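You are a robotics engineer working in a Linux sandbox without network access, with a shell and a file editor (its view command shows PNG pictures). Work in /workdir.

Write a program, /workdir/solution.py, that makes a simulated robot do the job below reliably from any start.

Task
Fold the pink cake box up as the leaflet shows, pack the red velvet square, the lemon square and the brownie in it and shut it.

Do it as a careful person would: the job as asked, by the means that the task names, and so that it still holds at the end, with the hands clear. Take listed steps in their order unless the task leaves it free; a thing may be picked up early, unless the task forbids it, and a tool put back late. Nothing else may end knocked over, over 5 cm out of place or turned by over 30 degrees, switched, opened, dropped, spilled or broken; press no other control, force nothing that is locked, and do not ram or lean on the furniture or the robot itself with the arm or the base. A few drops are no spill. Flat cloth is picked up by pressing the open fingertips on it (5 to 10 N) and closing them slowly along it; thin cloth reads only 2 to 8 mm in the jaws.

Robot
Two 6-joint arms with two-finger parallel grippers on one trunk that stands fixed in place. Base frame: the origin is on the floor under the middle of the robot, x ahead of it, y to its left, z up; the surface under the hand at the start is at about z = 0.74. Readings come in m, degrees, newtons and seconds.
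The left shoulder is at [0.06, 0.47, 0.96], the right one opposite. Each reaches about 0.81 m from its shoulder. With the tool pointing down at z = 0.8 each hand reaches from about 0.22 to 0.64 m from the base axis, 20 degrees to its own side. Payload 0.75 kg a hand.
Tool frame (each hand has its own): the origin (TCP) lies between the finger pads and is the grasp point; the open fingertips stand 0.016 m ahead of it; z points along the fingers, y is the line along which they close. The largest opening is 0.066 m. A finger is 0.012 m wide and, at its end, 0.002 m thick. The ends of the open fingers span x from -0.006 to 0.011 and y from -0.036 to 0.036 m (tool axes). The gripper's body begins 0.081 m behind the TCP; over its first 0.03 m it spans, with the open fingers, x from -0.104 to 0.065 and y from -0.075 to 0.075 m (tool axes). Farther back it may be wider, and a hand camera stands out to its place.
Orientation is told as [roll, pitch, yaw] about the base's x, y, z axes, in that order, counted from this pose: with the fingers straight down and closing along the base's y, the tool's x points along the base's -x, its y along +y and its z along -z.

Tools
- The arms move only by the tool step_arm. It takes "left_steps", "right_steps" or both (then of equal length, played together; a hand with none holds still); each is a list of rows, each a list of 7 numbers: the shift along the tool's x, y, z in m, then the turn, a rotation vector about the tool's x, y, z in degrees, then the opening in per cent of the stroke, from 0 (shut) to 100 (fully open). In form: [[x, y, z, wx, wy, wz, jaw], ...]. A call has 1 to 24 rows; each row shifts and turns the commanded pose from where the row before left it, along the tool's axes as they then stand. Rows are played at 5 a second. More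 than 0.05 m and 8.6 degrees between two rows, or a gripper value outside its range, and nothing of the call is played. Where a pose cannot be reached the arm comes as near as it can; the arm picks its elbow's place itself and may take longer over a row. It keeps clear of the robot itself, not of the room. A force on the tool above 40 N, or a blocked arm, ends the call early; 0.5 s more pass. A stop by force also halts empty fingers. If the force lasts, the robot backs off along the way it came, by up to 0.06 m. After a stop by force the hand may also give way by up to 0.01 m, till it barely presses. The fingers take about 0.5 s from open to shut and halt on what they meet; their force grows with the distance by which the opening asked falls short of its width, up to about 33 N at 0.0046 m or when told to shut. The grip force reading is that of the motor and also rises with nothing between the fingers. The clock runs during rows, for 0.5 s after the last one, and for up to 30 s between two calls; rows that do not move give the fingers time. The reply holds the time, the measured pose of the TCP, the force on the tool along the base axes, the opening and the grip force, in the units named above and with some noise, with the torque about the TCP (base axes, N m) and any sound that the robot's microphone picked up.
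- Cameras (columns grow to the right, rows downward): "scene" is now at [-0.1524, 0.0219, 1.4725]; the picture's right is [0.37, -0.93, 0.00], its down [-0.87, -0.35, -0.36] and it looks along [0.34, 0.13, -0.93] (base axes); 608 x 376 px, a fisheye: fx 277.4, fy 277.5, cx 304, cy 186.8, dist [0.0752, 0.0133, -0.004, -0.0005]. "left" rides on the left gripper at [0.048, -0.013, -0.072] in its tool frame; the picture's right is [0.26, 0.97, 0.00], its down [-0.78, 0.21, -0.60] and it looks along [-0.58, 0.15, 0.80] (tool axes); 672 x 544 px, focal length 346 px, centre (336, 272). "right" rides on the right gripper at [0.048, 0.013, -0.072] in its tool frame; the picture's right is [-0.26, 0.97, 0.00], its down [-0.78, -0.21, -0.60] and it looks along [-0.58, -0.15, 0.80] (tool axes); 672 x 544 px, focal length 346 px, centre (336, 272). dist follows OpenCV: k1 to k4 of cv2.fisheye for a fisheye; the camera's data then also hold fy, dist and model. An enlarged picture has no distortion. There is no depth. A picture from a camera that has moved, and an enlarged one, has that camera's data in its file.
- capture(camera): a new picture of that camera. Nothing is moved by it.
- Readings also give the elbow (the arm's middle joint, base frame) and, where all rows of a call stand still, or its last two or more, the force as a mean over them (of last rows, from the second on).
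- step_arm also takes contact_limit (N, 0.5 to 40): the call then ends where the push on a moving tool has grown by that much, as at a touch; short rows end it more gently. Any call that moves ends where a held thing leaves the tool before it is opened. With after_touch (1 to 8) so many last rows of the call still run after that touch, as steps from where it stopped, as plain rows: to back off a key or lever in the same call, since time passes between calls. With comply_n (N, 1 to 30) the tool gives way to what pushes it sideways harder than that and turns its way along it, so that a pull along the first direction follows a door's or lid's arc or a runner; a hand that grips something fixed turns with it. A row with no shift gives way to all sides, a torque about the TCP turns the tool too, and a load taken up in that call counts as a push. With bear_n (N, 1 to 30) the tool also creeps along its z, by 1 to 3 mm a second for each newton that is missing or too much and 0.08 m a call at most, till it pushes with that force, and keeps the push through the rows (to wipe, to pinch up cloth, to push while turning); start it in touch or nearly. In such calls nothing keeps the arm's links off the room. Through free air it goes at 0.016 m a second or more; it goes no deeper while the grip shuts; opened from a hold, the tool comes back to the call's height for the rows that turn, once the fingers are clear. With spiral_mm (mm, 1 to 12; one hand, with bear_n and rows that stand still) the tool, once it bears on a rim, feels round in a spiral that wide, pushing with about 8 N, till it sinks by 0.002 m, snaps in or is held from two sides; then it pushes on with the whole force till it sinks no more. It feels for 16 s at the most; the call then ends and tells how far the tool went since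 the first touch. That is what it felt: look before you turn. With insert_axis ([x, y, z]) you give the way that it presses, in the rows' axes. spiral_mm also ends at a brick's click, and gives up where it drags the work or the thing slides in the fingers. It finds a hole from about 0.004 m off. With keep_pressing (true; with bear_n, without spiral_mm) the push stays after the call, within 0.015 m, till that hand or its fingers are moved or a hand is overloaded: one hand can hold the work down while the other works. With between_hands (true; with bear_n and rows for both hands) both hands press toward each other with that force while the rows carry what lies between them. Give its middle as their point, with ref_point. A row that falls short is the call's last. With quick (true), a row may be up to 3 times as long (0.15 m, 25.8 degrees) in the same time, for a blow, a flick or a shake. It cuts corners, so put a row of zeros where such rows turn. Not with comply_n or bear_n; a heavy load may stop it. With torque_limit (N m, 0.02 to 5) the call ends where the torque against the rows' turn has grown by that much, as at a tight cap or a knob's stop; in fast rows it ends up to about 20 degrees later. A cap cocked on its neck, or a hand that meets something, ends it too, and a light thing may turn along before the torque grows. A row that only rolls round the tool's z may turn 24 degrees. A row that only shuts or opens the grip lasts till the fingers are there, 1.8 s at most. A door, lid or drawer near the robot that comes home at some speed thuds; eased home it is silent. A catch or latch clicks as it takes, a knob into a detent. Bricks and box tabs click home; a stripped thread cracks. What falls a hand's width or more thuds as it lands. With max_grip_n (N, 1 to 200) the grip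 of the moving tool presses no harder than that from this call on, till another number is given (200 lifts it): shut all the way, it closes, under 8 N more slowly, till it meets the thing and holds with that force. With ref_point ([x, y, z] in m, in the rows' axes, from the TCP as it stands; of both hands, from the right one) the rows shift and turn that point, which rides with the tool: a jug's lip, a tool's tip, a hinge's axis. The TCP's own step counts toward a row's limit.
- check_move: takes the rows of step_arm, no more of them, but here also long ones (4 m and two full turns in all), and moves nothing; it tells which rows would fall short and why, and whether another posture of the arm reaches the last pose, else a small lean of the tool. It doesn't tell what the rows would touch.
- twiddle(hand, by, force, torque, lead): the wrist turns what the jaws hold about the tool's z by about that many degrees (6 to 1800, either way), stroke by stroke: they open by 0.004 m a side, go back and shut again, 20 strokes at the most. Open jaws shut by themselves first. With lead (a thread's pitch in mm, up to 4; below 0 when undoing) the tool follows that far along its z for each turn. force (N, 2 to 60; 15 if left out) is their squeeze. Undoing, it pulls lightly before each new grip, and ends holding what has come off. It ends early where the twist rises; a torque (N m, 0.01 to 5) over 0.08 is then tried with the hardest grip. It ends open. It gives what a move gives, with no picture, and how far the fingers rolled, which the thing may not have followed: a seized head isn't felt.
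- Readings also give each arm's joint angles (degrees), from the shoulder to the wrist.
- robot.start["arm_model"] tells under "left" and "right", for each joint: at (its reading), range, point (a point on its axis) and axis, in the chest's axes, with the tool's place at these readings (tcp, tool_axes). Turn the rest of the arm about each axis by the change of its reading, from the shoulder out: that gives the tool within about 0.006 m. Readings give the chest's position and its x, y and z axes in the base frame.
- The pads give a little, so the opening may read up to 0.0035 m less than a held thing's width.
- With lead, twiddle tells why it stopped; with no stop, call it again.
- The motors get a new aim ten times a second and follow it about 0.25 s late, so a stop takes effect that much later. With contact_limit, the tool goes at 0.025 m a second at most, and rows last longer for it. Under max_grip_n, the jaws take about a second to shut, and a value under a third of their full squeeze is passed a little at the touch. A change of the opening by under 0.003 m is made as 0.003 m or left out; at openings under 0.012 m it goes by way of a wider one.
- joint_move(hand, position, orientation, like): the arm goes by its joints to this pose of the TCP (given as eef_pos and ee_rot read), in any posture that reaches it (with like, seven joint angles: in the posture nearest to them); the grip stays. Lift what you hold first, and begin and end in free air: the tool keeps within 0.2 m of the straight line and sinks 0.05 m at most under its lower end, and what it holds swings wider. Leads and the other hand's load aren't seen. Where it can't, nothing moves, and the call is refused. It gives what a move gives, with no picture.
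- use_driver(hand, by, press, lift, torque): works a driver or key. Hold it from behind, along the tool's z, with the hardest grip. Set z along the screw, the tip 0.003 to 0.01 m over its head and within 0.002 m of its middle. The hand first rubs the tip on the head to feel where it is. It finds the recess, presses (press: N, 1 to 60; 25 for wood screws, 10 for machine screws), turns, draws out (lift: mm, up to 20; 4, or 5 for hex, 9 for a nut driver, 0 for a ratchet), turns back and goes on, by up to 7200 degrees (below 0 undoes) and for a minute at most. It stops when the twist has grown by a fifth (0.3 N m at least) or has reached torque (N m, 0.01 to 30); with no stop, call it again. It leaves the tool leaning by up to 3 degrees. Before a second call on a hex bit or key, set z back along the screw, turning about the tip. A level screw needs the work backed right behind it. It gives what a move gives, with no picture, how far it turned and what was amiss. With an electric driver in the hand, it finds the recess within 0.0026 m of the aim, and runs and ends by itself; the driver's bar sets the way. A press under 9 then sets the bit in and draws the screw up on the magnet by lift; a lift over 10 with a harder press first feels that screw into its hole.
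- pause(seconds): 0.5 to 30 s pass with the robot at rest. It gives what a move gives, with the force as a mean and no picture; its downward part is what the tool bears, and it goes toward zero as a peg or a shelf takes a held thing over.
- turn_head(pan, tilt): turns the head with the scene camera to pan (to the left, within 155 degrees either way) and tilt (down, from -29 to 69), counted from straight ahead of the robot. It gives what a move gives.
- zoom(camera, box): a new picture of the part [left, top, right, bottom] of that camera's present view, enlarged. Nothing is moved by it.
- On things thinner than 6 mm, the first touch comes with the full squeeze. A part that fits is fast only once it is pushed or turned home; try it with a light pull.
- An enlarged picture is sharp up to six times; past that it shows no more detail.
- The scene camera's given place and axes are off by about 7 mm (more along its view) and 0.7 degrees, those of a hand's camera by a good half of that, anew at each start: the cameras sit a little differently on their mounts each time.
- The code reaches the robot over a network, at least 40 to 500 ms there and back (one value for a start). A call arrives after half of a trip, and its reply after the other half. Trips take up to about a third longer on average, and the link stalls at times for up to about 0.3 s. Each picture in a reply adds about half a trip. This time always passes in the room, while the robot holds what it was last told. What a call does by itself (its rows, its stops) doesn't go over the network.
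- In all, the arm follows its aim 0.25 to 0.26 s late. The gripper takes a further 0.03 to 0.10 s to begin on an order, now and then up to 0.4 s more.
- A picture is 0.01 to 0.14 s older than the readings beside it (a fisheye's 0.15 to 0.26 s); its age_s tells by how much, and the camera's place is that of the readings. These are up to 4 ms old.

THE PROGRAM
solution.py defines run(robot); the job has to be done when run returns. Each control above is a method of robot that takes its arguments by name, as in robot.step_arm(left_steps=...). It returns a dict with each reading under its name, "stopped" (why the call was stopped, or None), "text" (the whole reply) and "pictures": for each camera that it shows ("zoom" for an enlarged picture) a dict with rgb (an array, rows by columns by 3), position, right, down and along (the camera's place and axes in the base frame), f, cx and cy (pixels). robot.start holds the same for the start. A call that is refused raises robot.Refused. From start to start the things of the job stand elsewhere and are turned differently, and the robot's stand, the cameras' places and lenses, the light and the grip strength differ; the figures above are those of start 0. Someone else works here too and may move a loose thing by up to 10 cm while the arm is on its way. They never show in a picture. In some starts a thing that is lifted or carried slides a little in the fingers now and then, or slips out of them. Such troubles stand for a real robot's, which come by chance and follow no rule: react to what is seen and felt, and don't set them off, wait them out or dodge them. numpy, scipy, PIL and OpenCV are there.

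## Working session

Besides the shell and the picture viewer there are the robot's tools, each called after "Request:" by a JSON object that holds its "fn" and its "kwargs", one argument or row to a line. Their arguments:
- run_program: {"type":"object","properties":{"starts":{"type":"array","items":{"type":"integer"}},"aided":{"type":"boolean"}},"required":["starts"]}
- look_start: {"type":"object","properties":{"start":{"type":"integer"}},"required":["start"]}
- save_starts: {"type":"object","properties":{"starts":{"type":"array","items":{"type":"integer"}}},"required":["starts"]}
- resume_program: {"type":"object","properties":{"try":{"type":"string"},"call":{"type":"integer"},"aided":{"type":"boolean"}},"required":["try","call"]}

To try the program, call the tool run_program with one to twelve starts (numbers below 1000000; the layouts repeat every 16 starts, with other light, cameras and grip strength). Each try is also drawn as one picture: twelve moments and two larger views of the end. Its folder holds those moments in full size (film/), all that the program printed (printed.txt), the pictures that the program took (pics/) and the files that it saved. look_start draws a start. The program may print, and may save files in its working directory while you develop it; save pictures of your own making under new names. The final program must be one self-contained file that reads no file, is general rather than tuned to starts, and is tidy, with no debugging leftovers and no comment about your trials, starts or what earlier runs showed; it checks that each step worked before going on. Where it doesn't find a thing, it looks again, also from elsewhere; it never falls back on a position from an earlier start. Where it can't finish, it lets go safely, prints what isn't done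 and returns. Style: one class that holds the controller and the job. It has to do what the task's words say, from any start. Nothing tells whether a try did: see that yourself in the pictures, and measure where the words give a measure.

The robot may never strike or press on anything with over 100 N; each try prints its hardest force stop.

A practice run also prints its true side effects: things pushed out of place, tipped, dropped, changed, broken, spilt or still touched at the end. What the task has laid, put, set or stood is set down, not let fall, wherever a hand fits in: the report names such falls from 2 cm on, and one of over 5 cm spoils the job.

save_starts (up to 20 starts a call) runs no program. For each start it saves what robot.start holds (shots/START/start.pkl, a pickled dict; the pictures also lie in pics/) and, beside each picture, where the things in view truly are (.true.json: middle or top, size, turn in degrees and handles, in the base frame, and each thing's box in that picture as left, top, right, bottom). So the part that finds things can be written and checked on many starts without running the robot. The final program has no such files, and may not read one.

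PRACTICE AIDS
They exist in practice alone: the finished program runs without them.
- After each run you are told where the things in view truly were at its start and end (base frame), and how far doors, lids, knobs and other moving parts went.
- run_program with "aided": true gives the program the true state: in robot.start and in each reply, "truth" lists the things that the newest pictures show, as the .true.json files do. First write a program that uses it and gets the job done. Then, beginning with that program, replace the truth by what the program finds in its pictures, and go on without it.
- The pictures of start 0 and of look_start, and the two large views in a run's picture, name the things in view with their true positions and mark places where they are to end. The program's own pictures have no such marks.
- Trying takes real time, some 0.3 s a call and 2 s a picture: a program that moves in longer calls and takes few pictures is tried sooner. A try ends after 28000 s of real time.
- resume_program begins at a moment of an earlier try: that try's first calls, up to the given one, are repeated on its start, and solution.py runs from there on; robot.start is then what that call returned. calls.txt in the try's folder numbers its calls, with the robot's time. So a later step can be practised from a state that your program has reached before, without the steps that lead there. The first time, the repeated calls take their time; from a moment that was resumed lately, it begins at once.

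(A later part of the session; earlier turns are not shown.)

```bash
cd /workdir && wc -l src/*.py && cat src/p1_head.py
```

```text
  311 src/p1_head.py
  262 src/p2_arm.py
  195 src/p3_eyes.py
  351 src/p4_fold.py
    8 src/p5_cakes.py
  124 src/p6_job.py
 1251 total
"""Fold a roll-end cake box from its flat blank, pack three cake squares in it and shut it.

Frames. The base frame is in metres. The box frame is in millimetres: its origin is under the
middle of the box's floor, u points toward the lid, v to the left and z up. Hand motions are
written for the left hand in the box frame and are mirrored in v for the right hand.
A hinge angle is 0 when flat and 90 when its panel stands as in the finished box.
"""
from collections import namedtuple
from types import SimpleNamespace

import cv2
import numpy as np
from scipy.optimize import least_squares
from scipy.spatial.transform import Rotation

BOTH = ('left', 'right')
SIDE = {'left': 1, 'right': -1}
OTHER = {'left': 'right', 'right': 'left'}
U, V, UP = np.eye(3)
ZERO = np.zeros(3)

TABLE = 0.74                            # m
CARD = 2.8                              # mm, thickness of the board
WORK_PLACE = np.array([0.37, 0., 0.])   # x, y (m) and heading (rad) at which the box is folded
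EAR_IN = 42                             # degrees; from there on the side wall pushes an ear home
CAKE_SIDE = 46.                         # mm

STROKE = 66.                            # mm, widest opening of the jaws
TIP = np.array([0.0022, 0., 0.016])     # middle of the fingertips' ends, from the TCP
POINT_DOWN = np.diag([-1., 1., -1.])    # tool axes at roll = pitch = yaw = 0
JOINTS = [0, 1, 3, 4, 5, 6]             # those of the seven readings that move
STIFFNESS = np.array([70., 200., 260., 12., 40., 10.])              # N m / rad
FRICTION = np.radians([0.14, 0.9, 0.37, 0.14, 0.2, 0.15])           # lag of each joint
SAG = np.radians([0, 2.66, 1.45, 4.5, 2.6, 0])                      # for a metre of the weight's lever
# Spread of an arm's unknowns: joint offsets, tip offset, base offset, bending under its weight.
ARM_SPREAD = np.r_[np.radians([1, 1, 1, 2, 2, 3]), [0.003] * 3, [0.001] * 3, np.radians([1, 2, 5, 5])]

# Where the hands' cameras view the flat blank from: u, v, z (mm), roll, pitch and spin (degrees).
SURVEY = [(-30, 130, 120, -10, 10, 0), (-30, 140, 80, -15, 20, -55), (0, 130, 100, -35, 15, -30),
          (20, 120, 90, -45, 0, 0), (-30, 110, 90, -40, -10, 30), (-50, 120, 110, -20, 0, 60),
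          (-60, 120, 70, -10, 10, 20), (-60, 120, 100, -30, -15, -40)]

# A waypoint: middle of the fingertips (mm), tool axes, opening (mm), force (N) and moment (N m).
Way = namedtuple('Way', 'p R jaw force moment', defaults=(0., ZERO, ZERO))
Panel = namedtuple('Panel', 'parent pivot axis shape')
Camera = namedtuple('Camera', 'p R f centre')


class Trouble(Exception):
    """A step can't go on as planned."""


def sind(a):
    return np.sin(np.radians(a))


def cosd(a):
    return np.cos(np.radians(a))


def unit(v):
    return np.asarray(v, float) / np.linalg.norm(v)


def expm(w):
    return cv2.Rodrigues(np.asarray(w, float))[0]


def logm(R):
    return Rotation.from_matrix(R).as_rotvec()


def turn(axis, degrees):
    return expm(np.asarray(axis) * np.radians(degrees))


def nearest_rotation(M):
    u, _, vt = np.linalg.svd(M)
    return u @ vt


def from_rpy(angles):
    return Rotation.from_euler('xyz', angles, degrees=True).as_matrix() @ POINT_DOWN


def to_rpy(R):
    return Rotation.from_matrix(R @ POINT_DOWN).as_euler('xyz', degrees=True)


def frame(z, y):
    """Tool axes with the fingers along z, closing as nearly as may be along y."""
    z = unit(z)
    y = unit(y - z * np.dot(y, z))
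    return np.column_stack([np.cross(y, z), y, z])


def leaning(du, dv, x=None, y=None):
    """Tool axes with the wrist leaning off the vertical by du and dv degrees, and one more axis given."""
    tilt = np.hypot(du, dv) + 1e-9
    z = -np.array([du * sind(tilt) / tilt, dv * sind(tilt) / tilt, cosd(tilt)])
    return frame(z, np.cross(z, x) if y is None else y)


def pinhole(picture):
    axes = nearest_rotation(np.column_stack([picture['right'], picture['down'], picture['along']]))
    return Camera(np.array(picture['position']), axes, picture['f'], np.array([picture['cx'], picture['cy']]))


def rays(cam, uv):
    return np.dstack([(uv - cam.centre) / cam.f, np.ones(uv.shape[:2])]) @ cam.R.T


def project(cam, X):
    """Pixels of the points X in a pinhole camera."""
    Y = (X - cam.p) @ cam.R
    return cam.centre + cam.f * Y[..., :2] / np.maximum(Y[..., 2:], 1e-3)


def sample(image, uv):
    uv = (uv - .5).astype('f4')
    return cv2.remap(image, uv[..., 0], uv[..., 1], cv2.INTER_LINEAR, borderMode=cv2.BORDER_REPLICATE)


def blur(image, sigma):
    return cv2.GaussianBlur(np.asarray(image, 'f4'), (0, 0), sigma)


def disc(size):
    return cv2.getStructuringElement(cv2.MORPH_ELLIPSE, (size, size))


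def arc(u, v, radius, angles):
    return [(u + radius * cosd(a), v + radius * sind(a)) for a in angles]


def blank_panels():
    """The panels of the flat blank, each after the one it hangs on."""
    def whole(half):
        return half + [(u, -v) for u, v in half[::-1] if v]

    panels = {
        'base': (None, (0, 0), V, whole([(-44, 108), (44, 108)])),
        'front': ('base', (-44, 0), V, whole(arc(-102, 0, 11, range(0, 91, 30)) + [(-102, 105), (-44, 105)])),
        'back': ('base', (44, 0), -V, whole([(44, 105), (102, 105)])),
        'lid': ('back', (102, 0), -V, whole([(102, 97.2), (186.2, 97.2)])),
        'flap': ('lid', (186.2, 0), -V, whole([(186.2, 92)] + arc(216.3, 70.5, 21.5, range(90, -1, -18))))}
    ear = [(47.2, 105), (47.2, 140.5), (50.8, 144), (84.3, 144), (99.3, 119), (99.3, 105)]
    wing = [(104.6, 97.2), (105.7, 106), (109.3, 115), (122.3, 131), (141, 145), (162.8, 145), (178.8, 97.2)]
    for side, g in SIDE.items():
        for name, parent, shape in [
                ('front ear', 'front', [(-u, v) for u, v in ear[::-1]]),
                ('back ear', 'back', ear),
                ('wing', 'lid', wing),
                ('outer', 'base', [(-45.3, 108), (-45.3, 166), (45.3, 166), (45.3, 108)]),
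                ('top', side + ' outer', [(-41.6, 166), (-41.6, 173), (41.6, 173), (41.6, 166)]),
                ('inner', side + ' top', [(-41.6, 173), (-38.6, 227.6), (38.6, 227.6), (41.6, 173)])]:
            panels[f'{side} {name}'] = (parent, (0, g * shape[0][1]), g * U, [(u, g * v) for u, v in shape][::g])
    return {name: Panel(parent, np.array([*pivot, CARD / 2]), axis, np.array(shape, float))
            for name, (parent, pivot, axis, shape) in panels.items()}


PANELS = blank_panels()
HINGES = list(PANELS)[1:]


def panel_poses(angles):
    """For each panel the rotation and shift that take it from the flat blank to the box frame."""
    poses = {'base': (np.eye(3), ZERO)}
    for name in HINGES:
        panel = PANELS[name]
        R, t = poses[panel.parent]
        Q = turn(panel.axis, angles.get(name, 0))
        poses[name] = (R @ Q, t + R @ (panel.pivot - Q @ panel.pivot))
    return poses


def side_point(outer, top, inner, r, gap=0.):
    """The point on the left inner wall's lower face that lies r mm from its crease, and the wall's normal."""
    R, t = panel_poses({'left outer': outer, 'left top': top, 'left inner': inner})['left inner']
    return R @ [0, 173 + r, -gap] + t, R[:, 2]


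def blank_map():
    """A map of the flat blank, two cells a millimetre, that holds each panel's number plus one."""
    cells = np.zeros((1000, 1000), 'u1')
    for k, panel in enumerate(PANELS.values()):
        cv2.fillPoly(cells, [np.int32((panel.shape[:, ::-1] * 2 + 499.5) * 16)], k + 1, shift=4)
    return cells


BLANK_MAP = blank_map()


def panel_at(P):
    cell = np.clip(P[..., :2] * 2 + 500, 0, 999).astype(int)
    return BLANK_MAP[cell[..., 0], cell[..., 1]].astype(int) - 1


def cut_edges():
    """Points along the blank's cut edges, with their outward normals, lengths and panels."""
    rows = []
    for k, panel in enumerate(PANELS.values()):
        for a, b in zip(panel.shape, np.roll(panel.shape, -1, 0)):
            length = np.linalg.norm(b - a)
            count = int(length / 4) + 1
            normal = np.array([a[1] - b[1], b[0] - a[0]]) / length
            for j in range(count):
                p = a + (b - a) * (j + .5) / count
                if panel_at(p + normal) < 0:
                    rows.append([*p, CARD / 2, *normal, 0, length / count, k])
    rows = np.array(rows)
    return SimpleNamespace(p=rows[:, :3], normal=rows[:, 3:6], length=rows[:, 6], panel=rows[:, 7].astype(int))


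CUTS = cut_edges()


def draw_card(cam, angles, shape):
    """The box at half the picture's size: 1 on its pink faces, 0 beside it and on its cut edges."""
    poses = panel_poses(angles).values()
    image = np.zeros(np.multiply(shape, 4), 'u1')
    for (R, t), panel in zip(poses, PANELS.values()):
        flat = panel.shape @ R.T[:2] + t
        uv = project(cam, np.vstack([flat, flat + CARD * R[:, 2]]))
        cv2.fillConvexPoly(image, cv2.convexHull(np.int32((uv * 2 - .5) * 16)), 255, shift=4)
    image = cv2.resize(image, shape[::-1], interpolation=cv2.INTER_AREA).astype('f4') / 255
    R, t = map(np.array, zip(*poses))
    X = np.einsum('nij,nj->ni', R[CUTS.panel], CUTS.p) + t[CUTS.panel]
    distance = np.linalg.norm(cam.p - X, axis=1)
    ray = (cam.p - X) / distance[:, None]
    facing = np.einsum('nij,nj,ni->n', R[CUTS.panel], CUTS.normal, ray)
    area = facing * CUTS.length * CARD * (cam.f / distance / 2) ** 2
    X, ray, area = X[area > 0], ray[area > 0], area[area > 0]
    start, way = (X - t[:, None]) @ R, ray @ R
    reach = (CARD / 2 - start[..., 2]) / (way[..., 2] + 1e-9)
    hidden = ((reach > 1) & (panel_at(start + reach[..., None] * way) == np.arange(len(R))[:, None])).any(0)
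    cell, part = np.divmod(np.clip(project(cam, X[~hidden]) / 2 - .5, 0, np.subtract(shape[::-1], 2)), 1)
    for corner in ((0, 0), (0, 1), (1, 0), (1, 1)):
        col, row = (cell.astype(int) + corner).T
        np.subtract.at(image, (row, col), area[~hidden] * np.abs(1 - part - corner).prod(1))
    return image


def halved(image):
    return cv2.resize(np.float32(image), (image.shape[1] // 2, image.shape[0] // 2), interpolation=cv2.INTER_AREA)


def pinkness(rgb):
    """At half size: how pink each pixel is, whatever its shade, and where no black arm is in the way."""
    smooth = blur(rgb, .8)
    r, g, b = smooth.transpose(2, 0, 1)
    excess = (r - g * np.percentile((r / (g + 1))[g > 50], 30)) * (b > .55 * g)
    level = np.percentile(excess, 95)
    around = np.maximum(cv2.dilate(excess, disc(5)), cv2.morphologyEx(excess, cv2.MORPH_CLOSE, disc(11)))
    pink = np.clip((excess / np.maximum(around, .45 * level) - .15) / .7, 0, 1)
    black = cv2.morphologyEx(np.uint8(smooth.max(2) < .42 * np.median(r)), cv2.MORPH_OPEN, disc(11))
    return halved(pink), 1 - halved(cv2.dilate(black, disc(13)))


def table_grid(spacing, height=0.):
    """Points of the base frame, so many mm apart and above the table, over the part that the job uses."""
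    x, y = np.mgrid[160:700:spacing, -520:460:spacing]
    return np.dstack([x, y, np.full(x.shape, height)]) / 1000 + UP * TABLE


def descend(model, view, x, prior, spread, steps, blurs):
    """Gauss-Newton, from coarse to fine, on the difference between model(x) and the view's pinkness."""
    for sigma in blurs:
        def residuals(x):
            return blur((model(x) - view.pink) * view.weight, sigma)[::2, ::2].ravel()

        r, h = residuals(x), steps * sigma / 1.5
        J = np.array([residuals(x + e * h) - r for e in np.eye(len(x))]).T / h
        used = np.abs(J).sum(1) > 1e-5
        J = J[used]
        for k in range(3):
            r = (residuals(x) if k else r)[used]
            weighted = J.T * (6 / sigma / (1 + (r / .4) ** 2))
            x = x - np.linalg.solve(weighted @ J + np.diag(spread ** -2.), weighted @ r + (x - prior) / spread ** 2)
    return x


def fit_edges(guess, X, along, out, contrast, reaches, spread):
    """Move a camera until the edge points X fall on the steps that contrast() finds across them."""
    def moved(x):
        return guess._replace(p=guess.p + x[:3], R=expm(x[3:]) @ guess.R)

    x, stay, index = np.zeros(6), np.diag(np.array(spread) ** -2.), np.arange(len(X))
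    for reach in reaches:
        cam = moved(x)
        uv = project(cam, X)
        normal = (project(cam, X + along * 1e-4) - uv)[:, ::-1] * [-1, 1]
        normal /= np.linalg.norm(normal, axis=1, keepdims=True) + 1e-12
        normal *= np.sign(((project(cam, X + out * 1e-3) - uv) * normal).sum(1, keepdims=True))
        offsets = np.arange(-reach - 1, reach + 1.1, .5)
        steps = contrast(uv[:, None] + normal[:, None] * offsets[:, None])
        offsets = offsets[2:-2]
        k = np.clip((steps * np.exp(-.5 * (offsets / reach) ** 2)).argmax(1), 1, len(offsets) - 2)
        before, peak, after = (steps[index, k + j] for j in (-1, 0, 1))
        shift = offsets[k] + np.clip(.25 * (before - after) / np.minimum(before - 2 * peak + after, -1e-3), -.5, .5)
        found = (peak > 15) & ((X - cam.p) @ cam.R[:, 2] > .03)
        J = np.column_stack([((project(moved(x + e * 1e-5), X) - uv) * normal).sum(1) / 1e-5 for e in np.eye(6)])
        dx, scale = np.zeros(6), max(reach / 5, .6)
        for _ in range(6):
            weighted = J.T * (found / (scale ** 2 + (shift - J @ dx) ** 2))
            dx = np.linalg.solve(weighted @ J + stay, weighted @ shift - stay @ x)
        x = x + dx
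    return SimpleNamespace(cam=moved(x), found=found.sum(), matched=(found & (np.abs(shift - J @ dx) < 1.5)).sum(),
                           covariance=2 * np.linalg.inv(weighted @ J + stay))
```

```bash
cd /workdir && cat src/p2_arm.py
```

```text
def touching(p, R, toward, jaw=0., force=ZERO):
    """The waypoint that puts at p that corner of the fingertips which is foremost along `toward`."""
    corner = np.clip(8 * R.T @ unit(toward), -1, 1) * [4.9, 2.2 + jaw / 2, 0]
    return Way(np.asarray(p, float) - R @ corner, R, jaw, np.asarray(force, float))


def drawn_back(way, distance):
    """The same waypoint, unloaded and that far back along the fingers."""
    return Way(way.p - way.R[:, 2] * distance, way.R, way.jaw)


class CakeBoxJob:
    """The controller of both arms, their eyes and the job itself."""

    def __init__(self, robot):
        self.robot = robot
        self.reply = robot.start
        self.clicks = 0
        self.box = WORK_PLACE.copy()
        self.angle = dict.fromkeys(HINGES, 0.)
        self.expected = {}
        self.locked = set()
        self.packed = {}
        self.head = SimpleNamespace(fisheye=None, error=np.zeros(6), backdrop=None)
        self.arm = {}
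        chest = np.array(robot.start['chest position'])
        for hand in BOTH:
            model = robot.start['arm_model'][hand]
            arm = self.arm[hand] = SimpleNamespace(
                q0=np.radians(model['at'])[JOINTS], limits=np.radians(model['range'])[JOINTS],
                points=np.array(model['point'])[JOINTS] + chest,
                axes=np.array([unit(model['axis'][i]) for i in JOINTS]),
                tcp=np.array(model['tcp']) + chest, tool=nearest_rotation(np.array(model['tool_axes']).T),
                errors=np.zeros(len(ARM_SPREAD)), lead={1: FRICTION, -1: -FRICTION}, camera=None, jaw=STROKE)
            self.take_over(hand)

    # ------------------------------------------------------------------ kinematics

    def nominal(self, hand, q):
        """The TCP, the tool axes and the joints' points and axes as the robot itself reckons them."""
        arm = self.arm[hand]
        R, t = np.eye(3), ZERO
        points, axes = np.empty((2, 6, 3))
        for i in range(6):
            points[i], axes[i] = R @ arm.points[i] + t, R @ arm.axes[i]
            R = R @ expm(arm.axes[i] * (q[i] - arm.q0[i]))
            t = points[i] - R @ arm.points[i]
        return R @ arm.tcp + t, R @ arm.tool, points, axes

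    def levers(self, hand, q):
        """The lever that the arm's weight has about each joint."""
        p, R, points, axes = self.nominal(hand, q)
        reach = np.array([points[4]] * 3 + [p - .09 * R[:, 2]] * 3) - points
        return axes[:, 0] * reach[:, 1] - axes[:, 1] * reach[:, 0]

    def actual(self, hand, q, errors=None):
        """Like nominal, but for the fingertips and with the arm's measured errors."""
        e = self.arm[hand].errors if errors is None else errors
        p, R, points, axes = self.nominal(hand, q + e[:6] + np.r_[0, e[12:16], 0] * self.levers(hand, q))
        return p + R @ (e[6:9] + TIP) + e[9:12], R, points, axes

    def sag(self, hand, q):
        """How far each joint hangs off its command."""
        return -SAG * self.levers(hand, q)

    def inverse(self, hand, p, R, q):
        """The joints near q that put the fingertips at p, R, and by how much they miss it."""
        low, high = self.arm[hand].limits.T
        for _ in range(40):
            t, Q, points, axes = self.actual(hand, q)
            miss = np.r_[p - t, .2 * logm(R @ Q.T)]
            if np.linalg.norm(miss) < 3e-5:
                break
            J = np.vstack([np.cross(axes, t - points).T, .2 * axes.T])
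            dq = np.linalg.solve(J.T @ J + 2e-5 * np.eye(6), J.T @ miss)
            q = np.clip(q + dq * min(1, .3 / np.abs(dq).max()), low + .04, high - .04)
        return q, np.linalg.norm(miss)

    def posture(self, hand, p, R):
        """The joints for a pose, with the forearm twisted least."""
        found = [self.inverse(hand, p, R, np.r_[np.radians([45, 10, 85, 0, 60]), roll]) for roll in (-2, 0, 2)]
        q, miss = min(found, key=lambda f: f[1] + 1e-4 * abs(f[0][3]))
        if miss > .003:
            raise Trouble('a pose is out of reach')
        return q

    def joints(self, hand):
        """The joint readings, sharpened by the finer reading of the tool's pose."""
        q = np.radians(self.reply[hand + '_joint angles'])[JOINTS]
        p, R, points, axes = self.nominal(hand, q)
        J = np.vstack([5 * np.cross(axes, p - points).T, axes.T])
        miss = np.r_[5 * (self.reply[hand + '_eef_pos'] - p), logm(from_rpy(self.reply[hand + '_ee_rot']) @ R.T)]
        return q + np.linalg.solve(J.T @ J + np.eye(6), J.T @ miss)

    def box_frame(self, box=None):
        x, y, heading = self.box if box is None else box
        return np.array([x, y, TABLE]), expm(UP * heading)

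    def to_base(self, hand, way, box=None):
        origin, axes = self.box_frame(box)
        mirror = np.diag([1., SIDE[hand], 1.])
        axes = axes @ mirror
        return Way(origin + axes @ way.p / 1000, axes @ way.R @ mirror, way.jaw,
                   axes @ way.force, axes @ way.moment * SIDE[hand])

    def to_box(self, hand, q):
        origin, axes = self.box_frame()
        mirror = np.diag([1., SIDE[hand], 1.])
        p, R = self.actual(hand, q)[:2]
        return Way(mirror @ axes.T @ (p - origin) * 1000, mirror @ axes.T @ R @ mirror, self.arm[hand].jaw)

    def aim(self, hand):
        """The waypoint at which the hand was last told to be, without its load."""
        return self.to_box(hand, self.arm[hand].q)

    def reached(self, hand):
        """The waypoint at which the hand really is."""
        return self.to_box(hand, self.joints(hand))

    def opening(self, hand):
        return self.reply[hand + '_opening'] * 1000

    # ------------------------------------------------------------------ motion

    def take_over(self, hand):
        """Start afresh from where the arm stands."""
        arm = self.arm[hand]
        arm.q = self.joints(hand)
        arm.command = self.nominal(hand, arm.q + (arm.lead[1] + arm.lead[-1]) / 2 - self.sag(hand, arm.q))[:2]
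        arm.load, arm.sense = np.zeros((2, 6))

    def anchor(self, hand):
        """Make the robot's commanded pose the very one on record here."""
        arm = self.arm[hand]
        p, R = arm.command
        self.reply = self.robot.joint_move(hand=hand, position=p.tolist(), orientation=to_rpy(R).tolist(),
                                           like=np.degrees(np.insert(arm.q, 2, 0)).tolist())

    def rows(self, hand, path):
        """Rows for step_arm that lead by the joints' sag, their friction and the wanted load."""
        arm = self.arm[hand]
        rows = []
        for q, jaw, load in path:
            arm.sense = np.where(np.abs(q - arm.q) > np.radians(.03), np.sign(q - arm.q), arm.sense)
            arm.q, arm.jaw, arm.load = q, jaw, load
            tip, _, points, axes = self.actual(hand, q)
            push = (np.cross(axes, tip - points) @ load[:3] + axes @ load[3:]) / STIFFNESS
            lead = (arm.lead[1] * (1 + arm.sense) + arm.lead[-1] * (1 - arm.sense)) / 2
            p, R = self.nominal(hand, q + push + lead - self.sag(hand, q))[:2]
            at, C = arm.command
            shift, spin = C.T @ (p - at), logm(C.T @ R)
            share = 1 / max(1, np.linalg.norm(shift) / .0495, np.linalg.norm(spin) / .149)
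            row = np.round(np.r_[shift * share, np.degrees(spin * share), np.clip(jaw / STROKE, 0, 1) * 100], 5)
            arm.command = (at + C @ row[:3], C @ expm(np.radians(row[3:6])))
            rows.append(row.tolist())
        return rows

    def play(self, paths, hold=0, **options):
        """Play joint paths together. A stop by force is Trouble; a lost grip only ends the paths."""
        count = max(map(len, paths.values())) + hold
        rows = {hand: self.rows(hand, path + path[-1:] * (count - len(path))) for hand, path in paths.items()}
        for k in range(0, count, 24):
            self.reply = self.robot.step_arm(**{hand + '_steps': r[k:k + 24] for hand, r in rows.items()}, **options)
            self.clicks += 'click' in (self.reply.get('heard') or '')
            why = self.reply['stopped']
            if why:
                for hand in BOTH:
                    self.take_over(hand)
                    self.arm[hand].jaw = rows[hand][k][6] / 100 * STROKE if hand in rows else self.arm[hand].jaw
                for hand in BOTH:
                    self.anchor(hand)
                if 'left the tool' not in why:
                    raise Trouble('the arm was stopped: ' + why)
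                return

    def line(self, hand, goals, step, ang, start=None):
        """A joint path along straight lines through waypoints in the base frame."""
        arm = self.arm[hand]
        q, jaw, load = start or (arm.q, arm.jaw, arm.load)
        p, R = self.actual(hand, q)[:2]
        path = []
        for goal in goals:
            spin, end = logm(R.T @ goal.R), np.r_[goal.force, goal.moment]
            count = int(max(np.linalg.norm(goal.p - p) * 1000 / step, np.degrees(np.linalg.norm(spin)) / ang) - .01) + 1
            for k in np.arange(1, count + 1) / count:
                q, miss = self.inverse(hand, p + (goal.p - p) * k, R @ expm(spin * k), q)
                if miss > .003:
                    raise Trouble('a path is out of reach')
                path.append((q, jaw + (goal.jaw - jaw) * k, load + (end - load) * k))
            p, R, jaw, load = goal.p, goal.R, goal.jaw, end
        return path

    @staticmethod
    def each(hands, plan):
        """Pairs of a hand and its plan; the plan is the same for all, or a function of the hand."""
        return [(hand, plan(hand) if callable(plan) else plan) for hand in BOTH if hand in hands]

    def go(self, hands, ways, step=25, ang=5, hold=0, **options):
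        """Move along straight lines, by at most step mm and ang degrees a row, then hold for some rows."""
        self.play({hand: self.line(hand, [self.to_base(hand, way) for way in plan], step, ang)
                   for hand, plan in self.each(hands, ways)}, hold, **options)

    def fly(self, hands, way, height, box=None):
        """Rise to that height, cross over while the hand turns by its joints, and come down on the waypoint."""
        paths = {}
        for hand, plan in self.each(hands, way):
            arm = self.arm[hand]
            arm.lead = {1: FRICTION, -1: -FRICTION}
            goal = self.to_base(hand, plan, box)
            here, R = self.actual(hand, arm.q)[:2]
            start, end = (np.r_[p[:2], max(p[2], TABLE + height / 1000)] for p in (here, goal.p))
            path = self.line(hand, [Way(start, R, arm.jaw)], 40, 8)
            q0, q1 = path[-1][0], self.posture(hand, end, goal.R)
            count = int(max(np.abs(q1 - q0).max() / .11, np.linalg.norm(end - start) / .035, 2)) + 1
            for k in np.arange(1, count + 1) / count:
                q = q0 + (q1 - q0) * k
                q = self.inverse(hand, start + (end - start) * k, self.actual(hand, q)[1], q)[0]
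                path.append((q, goal.jaw, np.zeros(6)))
            paths[hand] = path + self.line(hand, [goal], 30, 8, path[-1])
        self.play(paths, 1)

    def settle(self, hands, within=1.2, rounds=4):
        """In free air, correct each joint's lead until the fingertips stand within so many mm of their aim."""
        for _ in range(rounds):
            paths = {}
            for hand, arm in self.each(hands, self.arm.get):
                q = self.joints(hand)
                if np.linalg.norm(self.to_box(hand, q).p - self.aim(hand).p) < within:
                    continue
                lag = arm.q - q
                off = np.abs(lag) > np.radians([.04, .04, .06, .12, .12, .3])
                for sense in (1, -1):
                    arm.lead[sense] = arm.lead[sense] + .8 * np.clip(lag, -.01, .01) * (arm.sense == sense) * off
                arm.sense = np.where(off, np.sign(lag), arm.sense)
                paths[hand] = [(arm.q, arm.jaw, arm.load)]
            if not paths:
                return
            self.play(paths, 1)

    def set_jaws(self, hands, jaw, hold, **options):
        """Take the load off where the hands stand, and open or shut them."""
        self.go(hands, lambda hand: [self.aim(hand)._replace(jaw=jaw)], hold=hold, **options)

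    def let_go(self, hands, jaw, distance):
        self.set_jaws(hands, jaw, 2)
        self.go(hands, lambda hand: [drawn_back(self.aim(hand), distance)])

    def rise(self, hands, height):
        self.go(hands, lambda hand: [self.aim(hand)._replace(p=self.aim(hand).p + UP * height)], step=10)

    def rest(self, hands=BOTH):
        """Take the hands to the sides, out of the head camera's way."""
        self.fly(hands, lambda hand: Way(np.array([-40., 370, 160]), leaning(0, 5, x=-U), self.arm[hand].jaw),
                 100, WORK_PLACE)

    def back_off(self):
        """Free the hands that are at work from whatever they hold or touch."""
        hands = [hand for hand in BOTH if abs(self.aim(hand).p[1]) < 330]
        if hands:
            self.go(hands, lambda hand: [self.aim(hand)._replace(jaw=min(self.opening(hand) + 22, STROKE))], hold=4)
            self.go(hands, lambda hand: [drawn_back(self.aim(hand), 50)], step=10)
```

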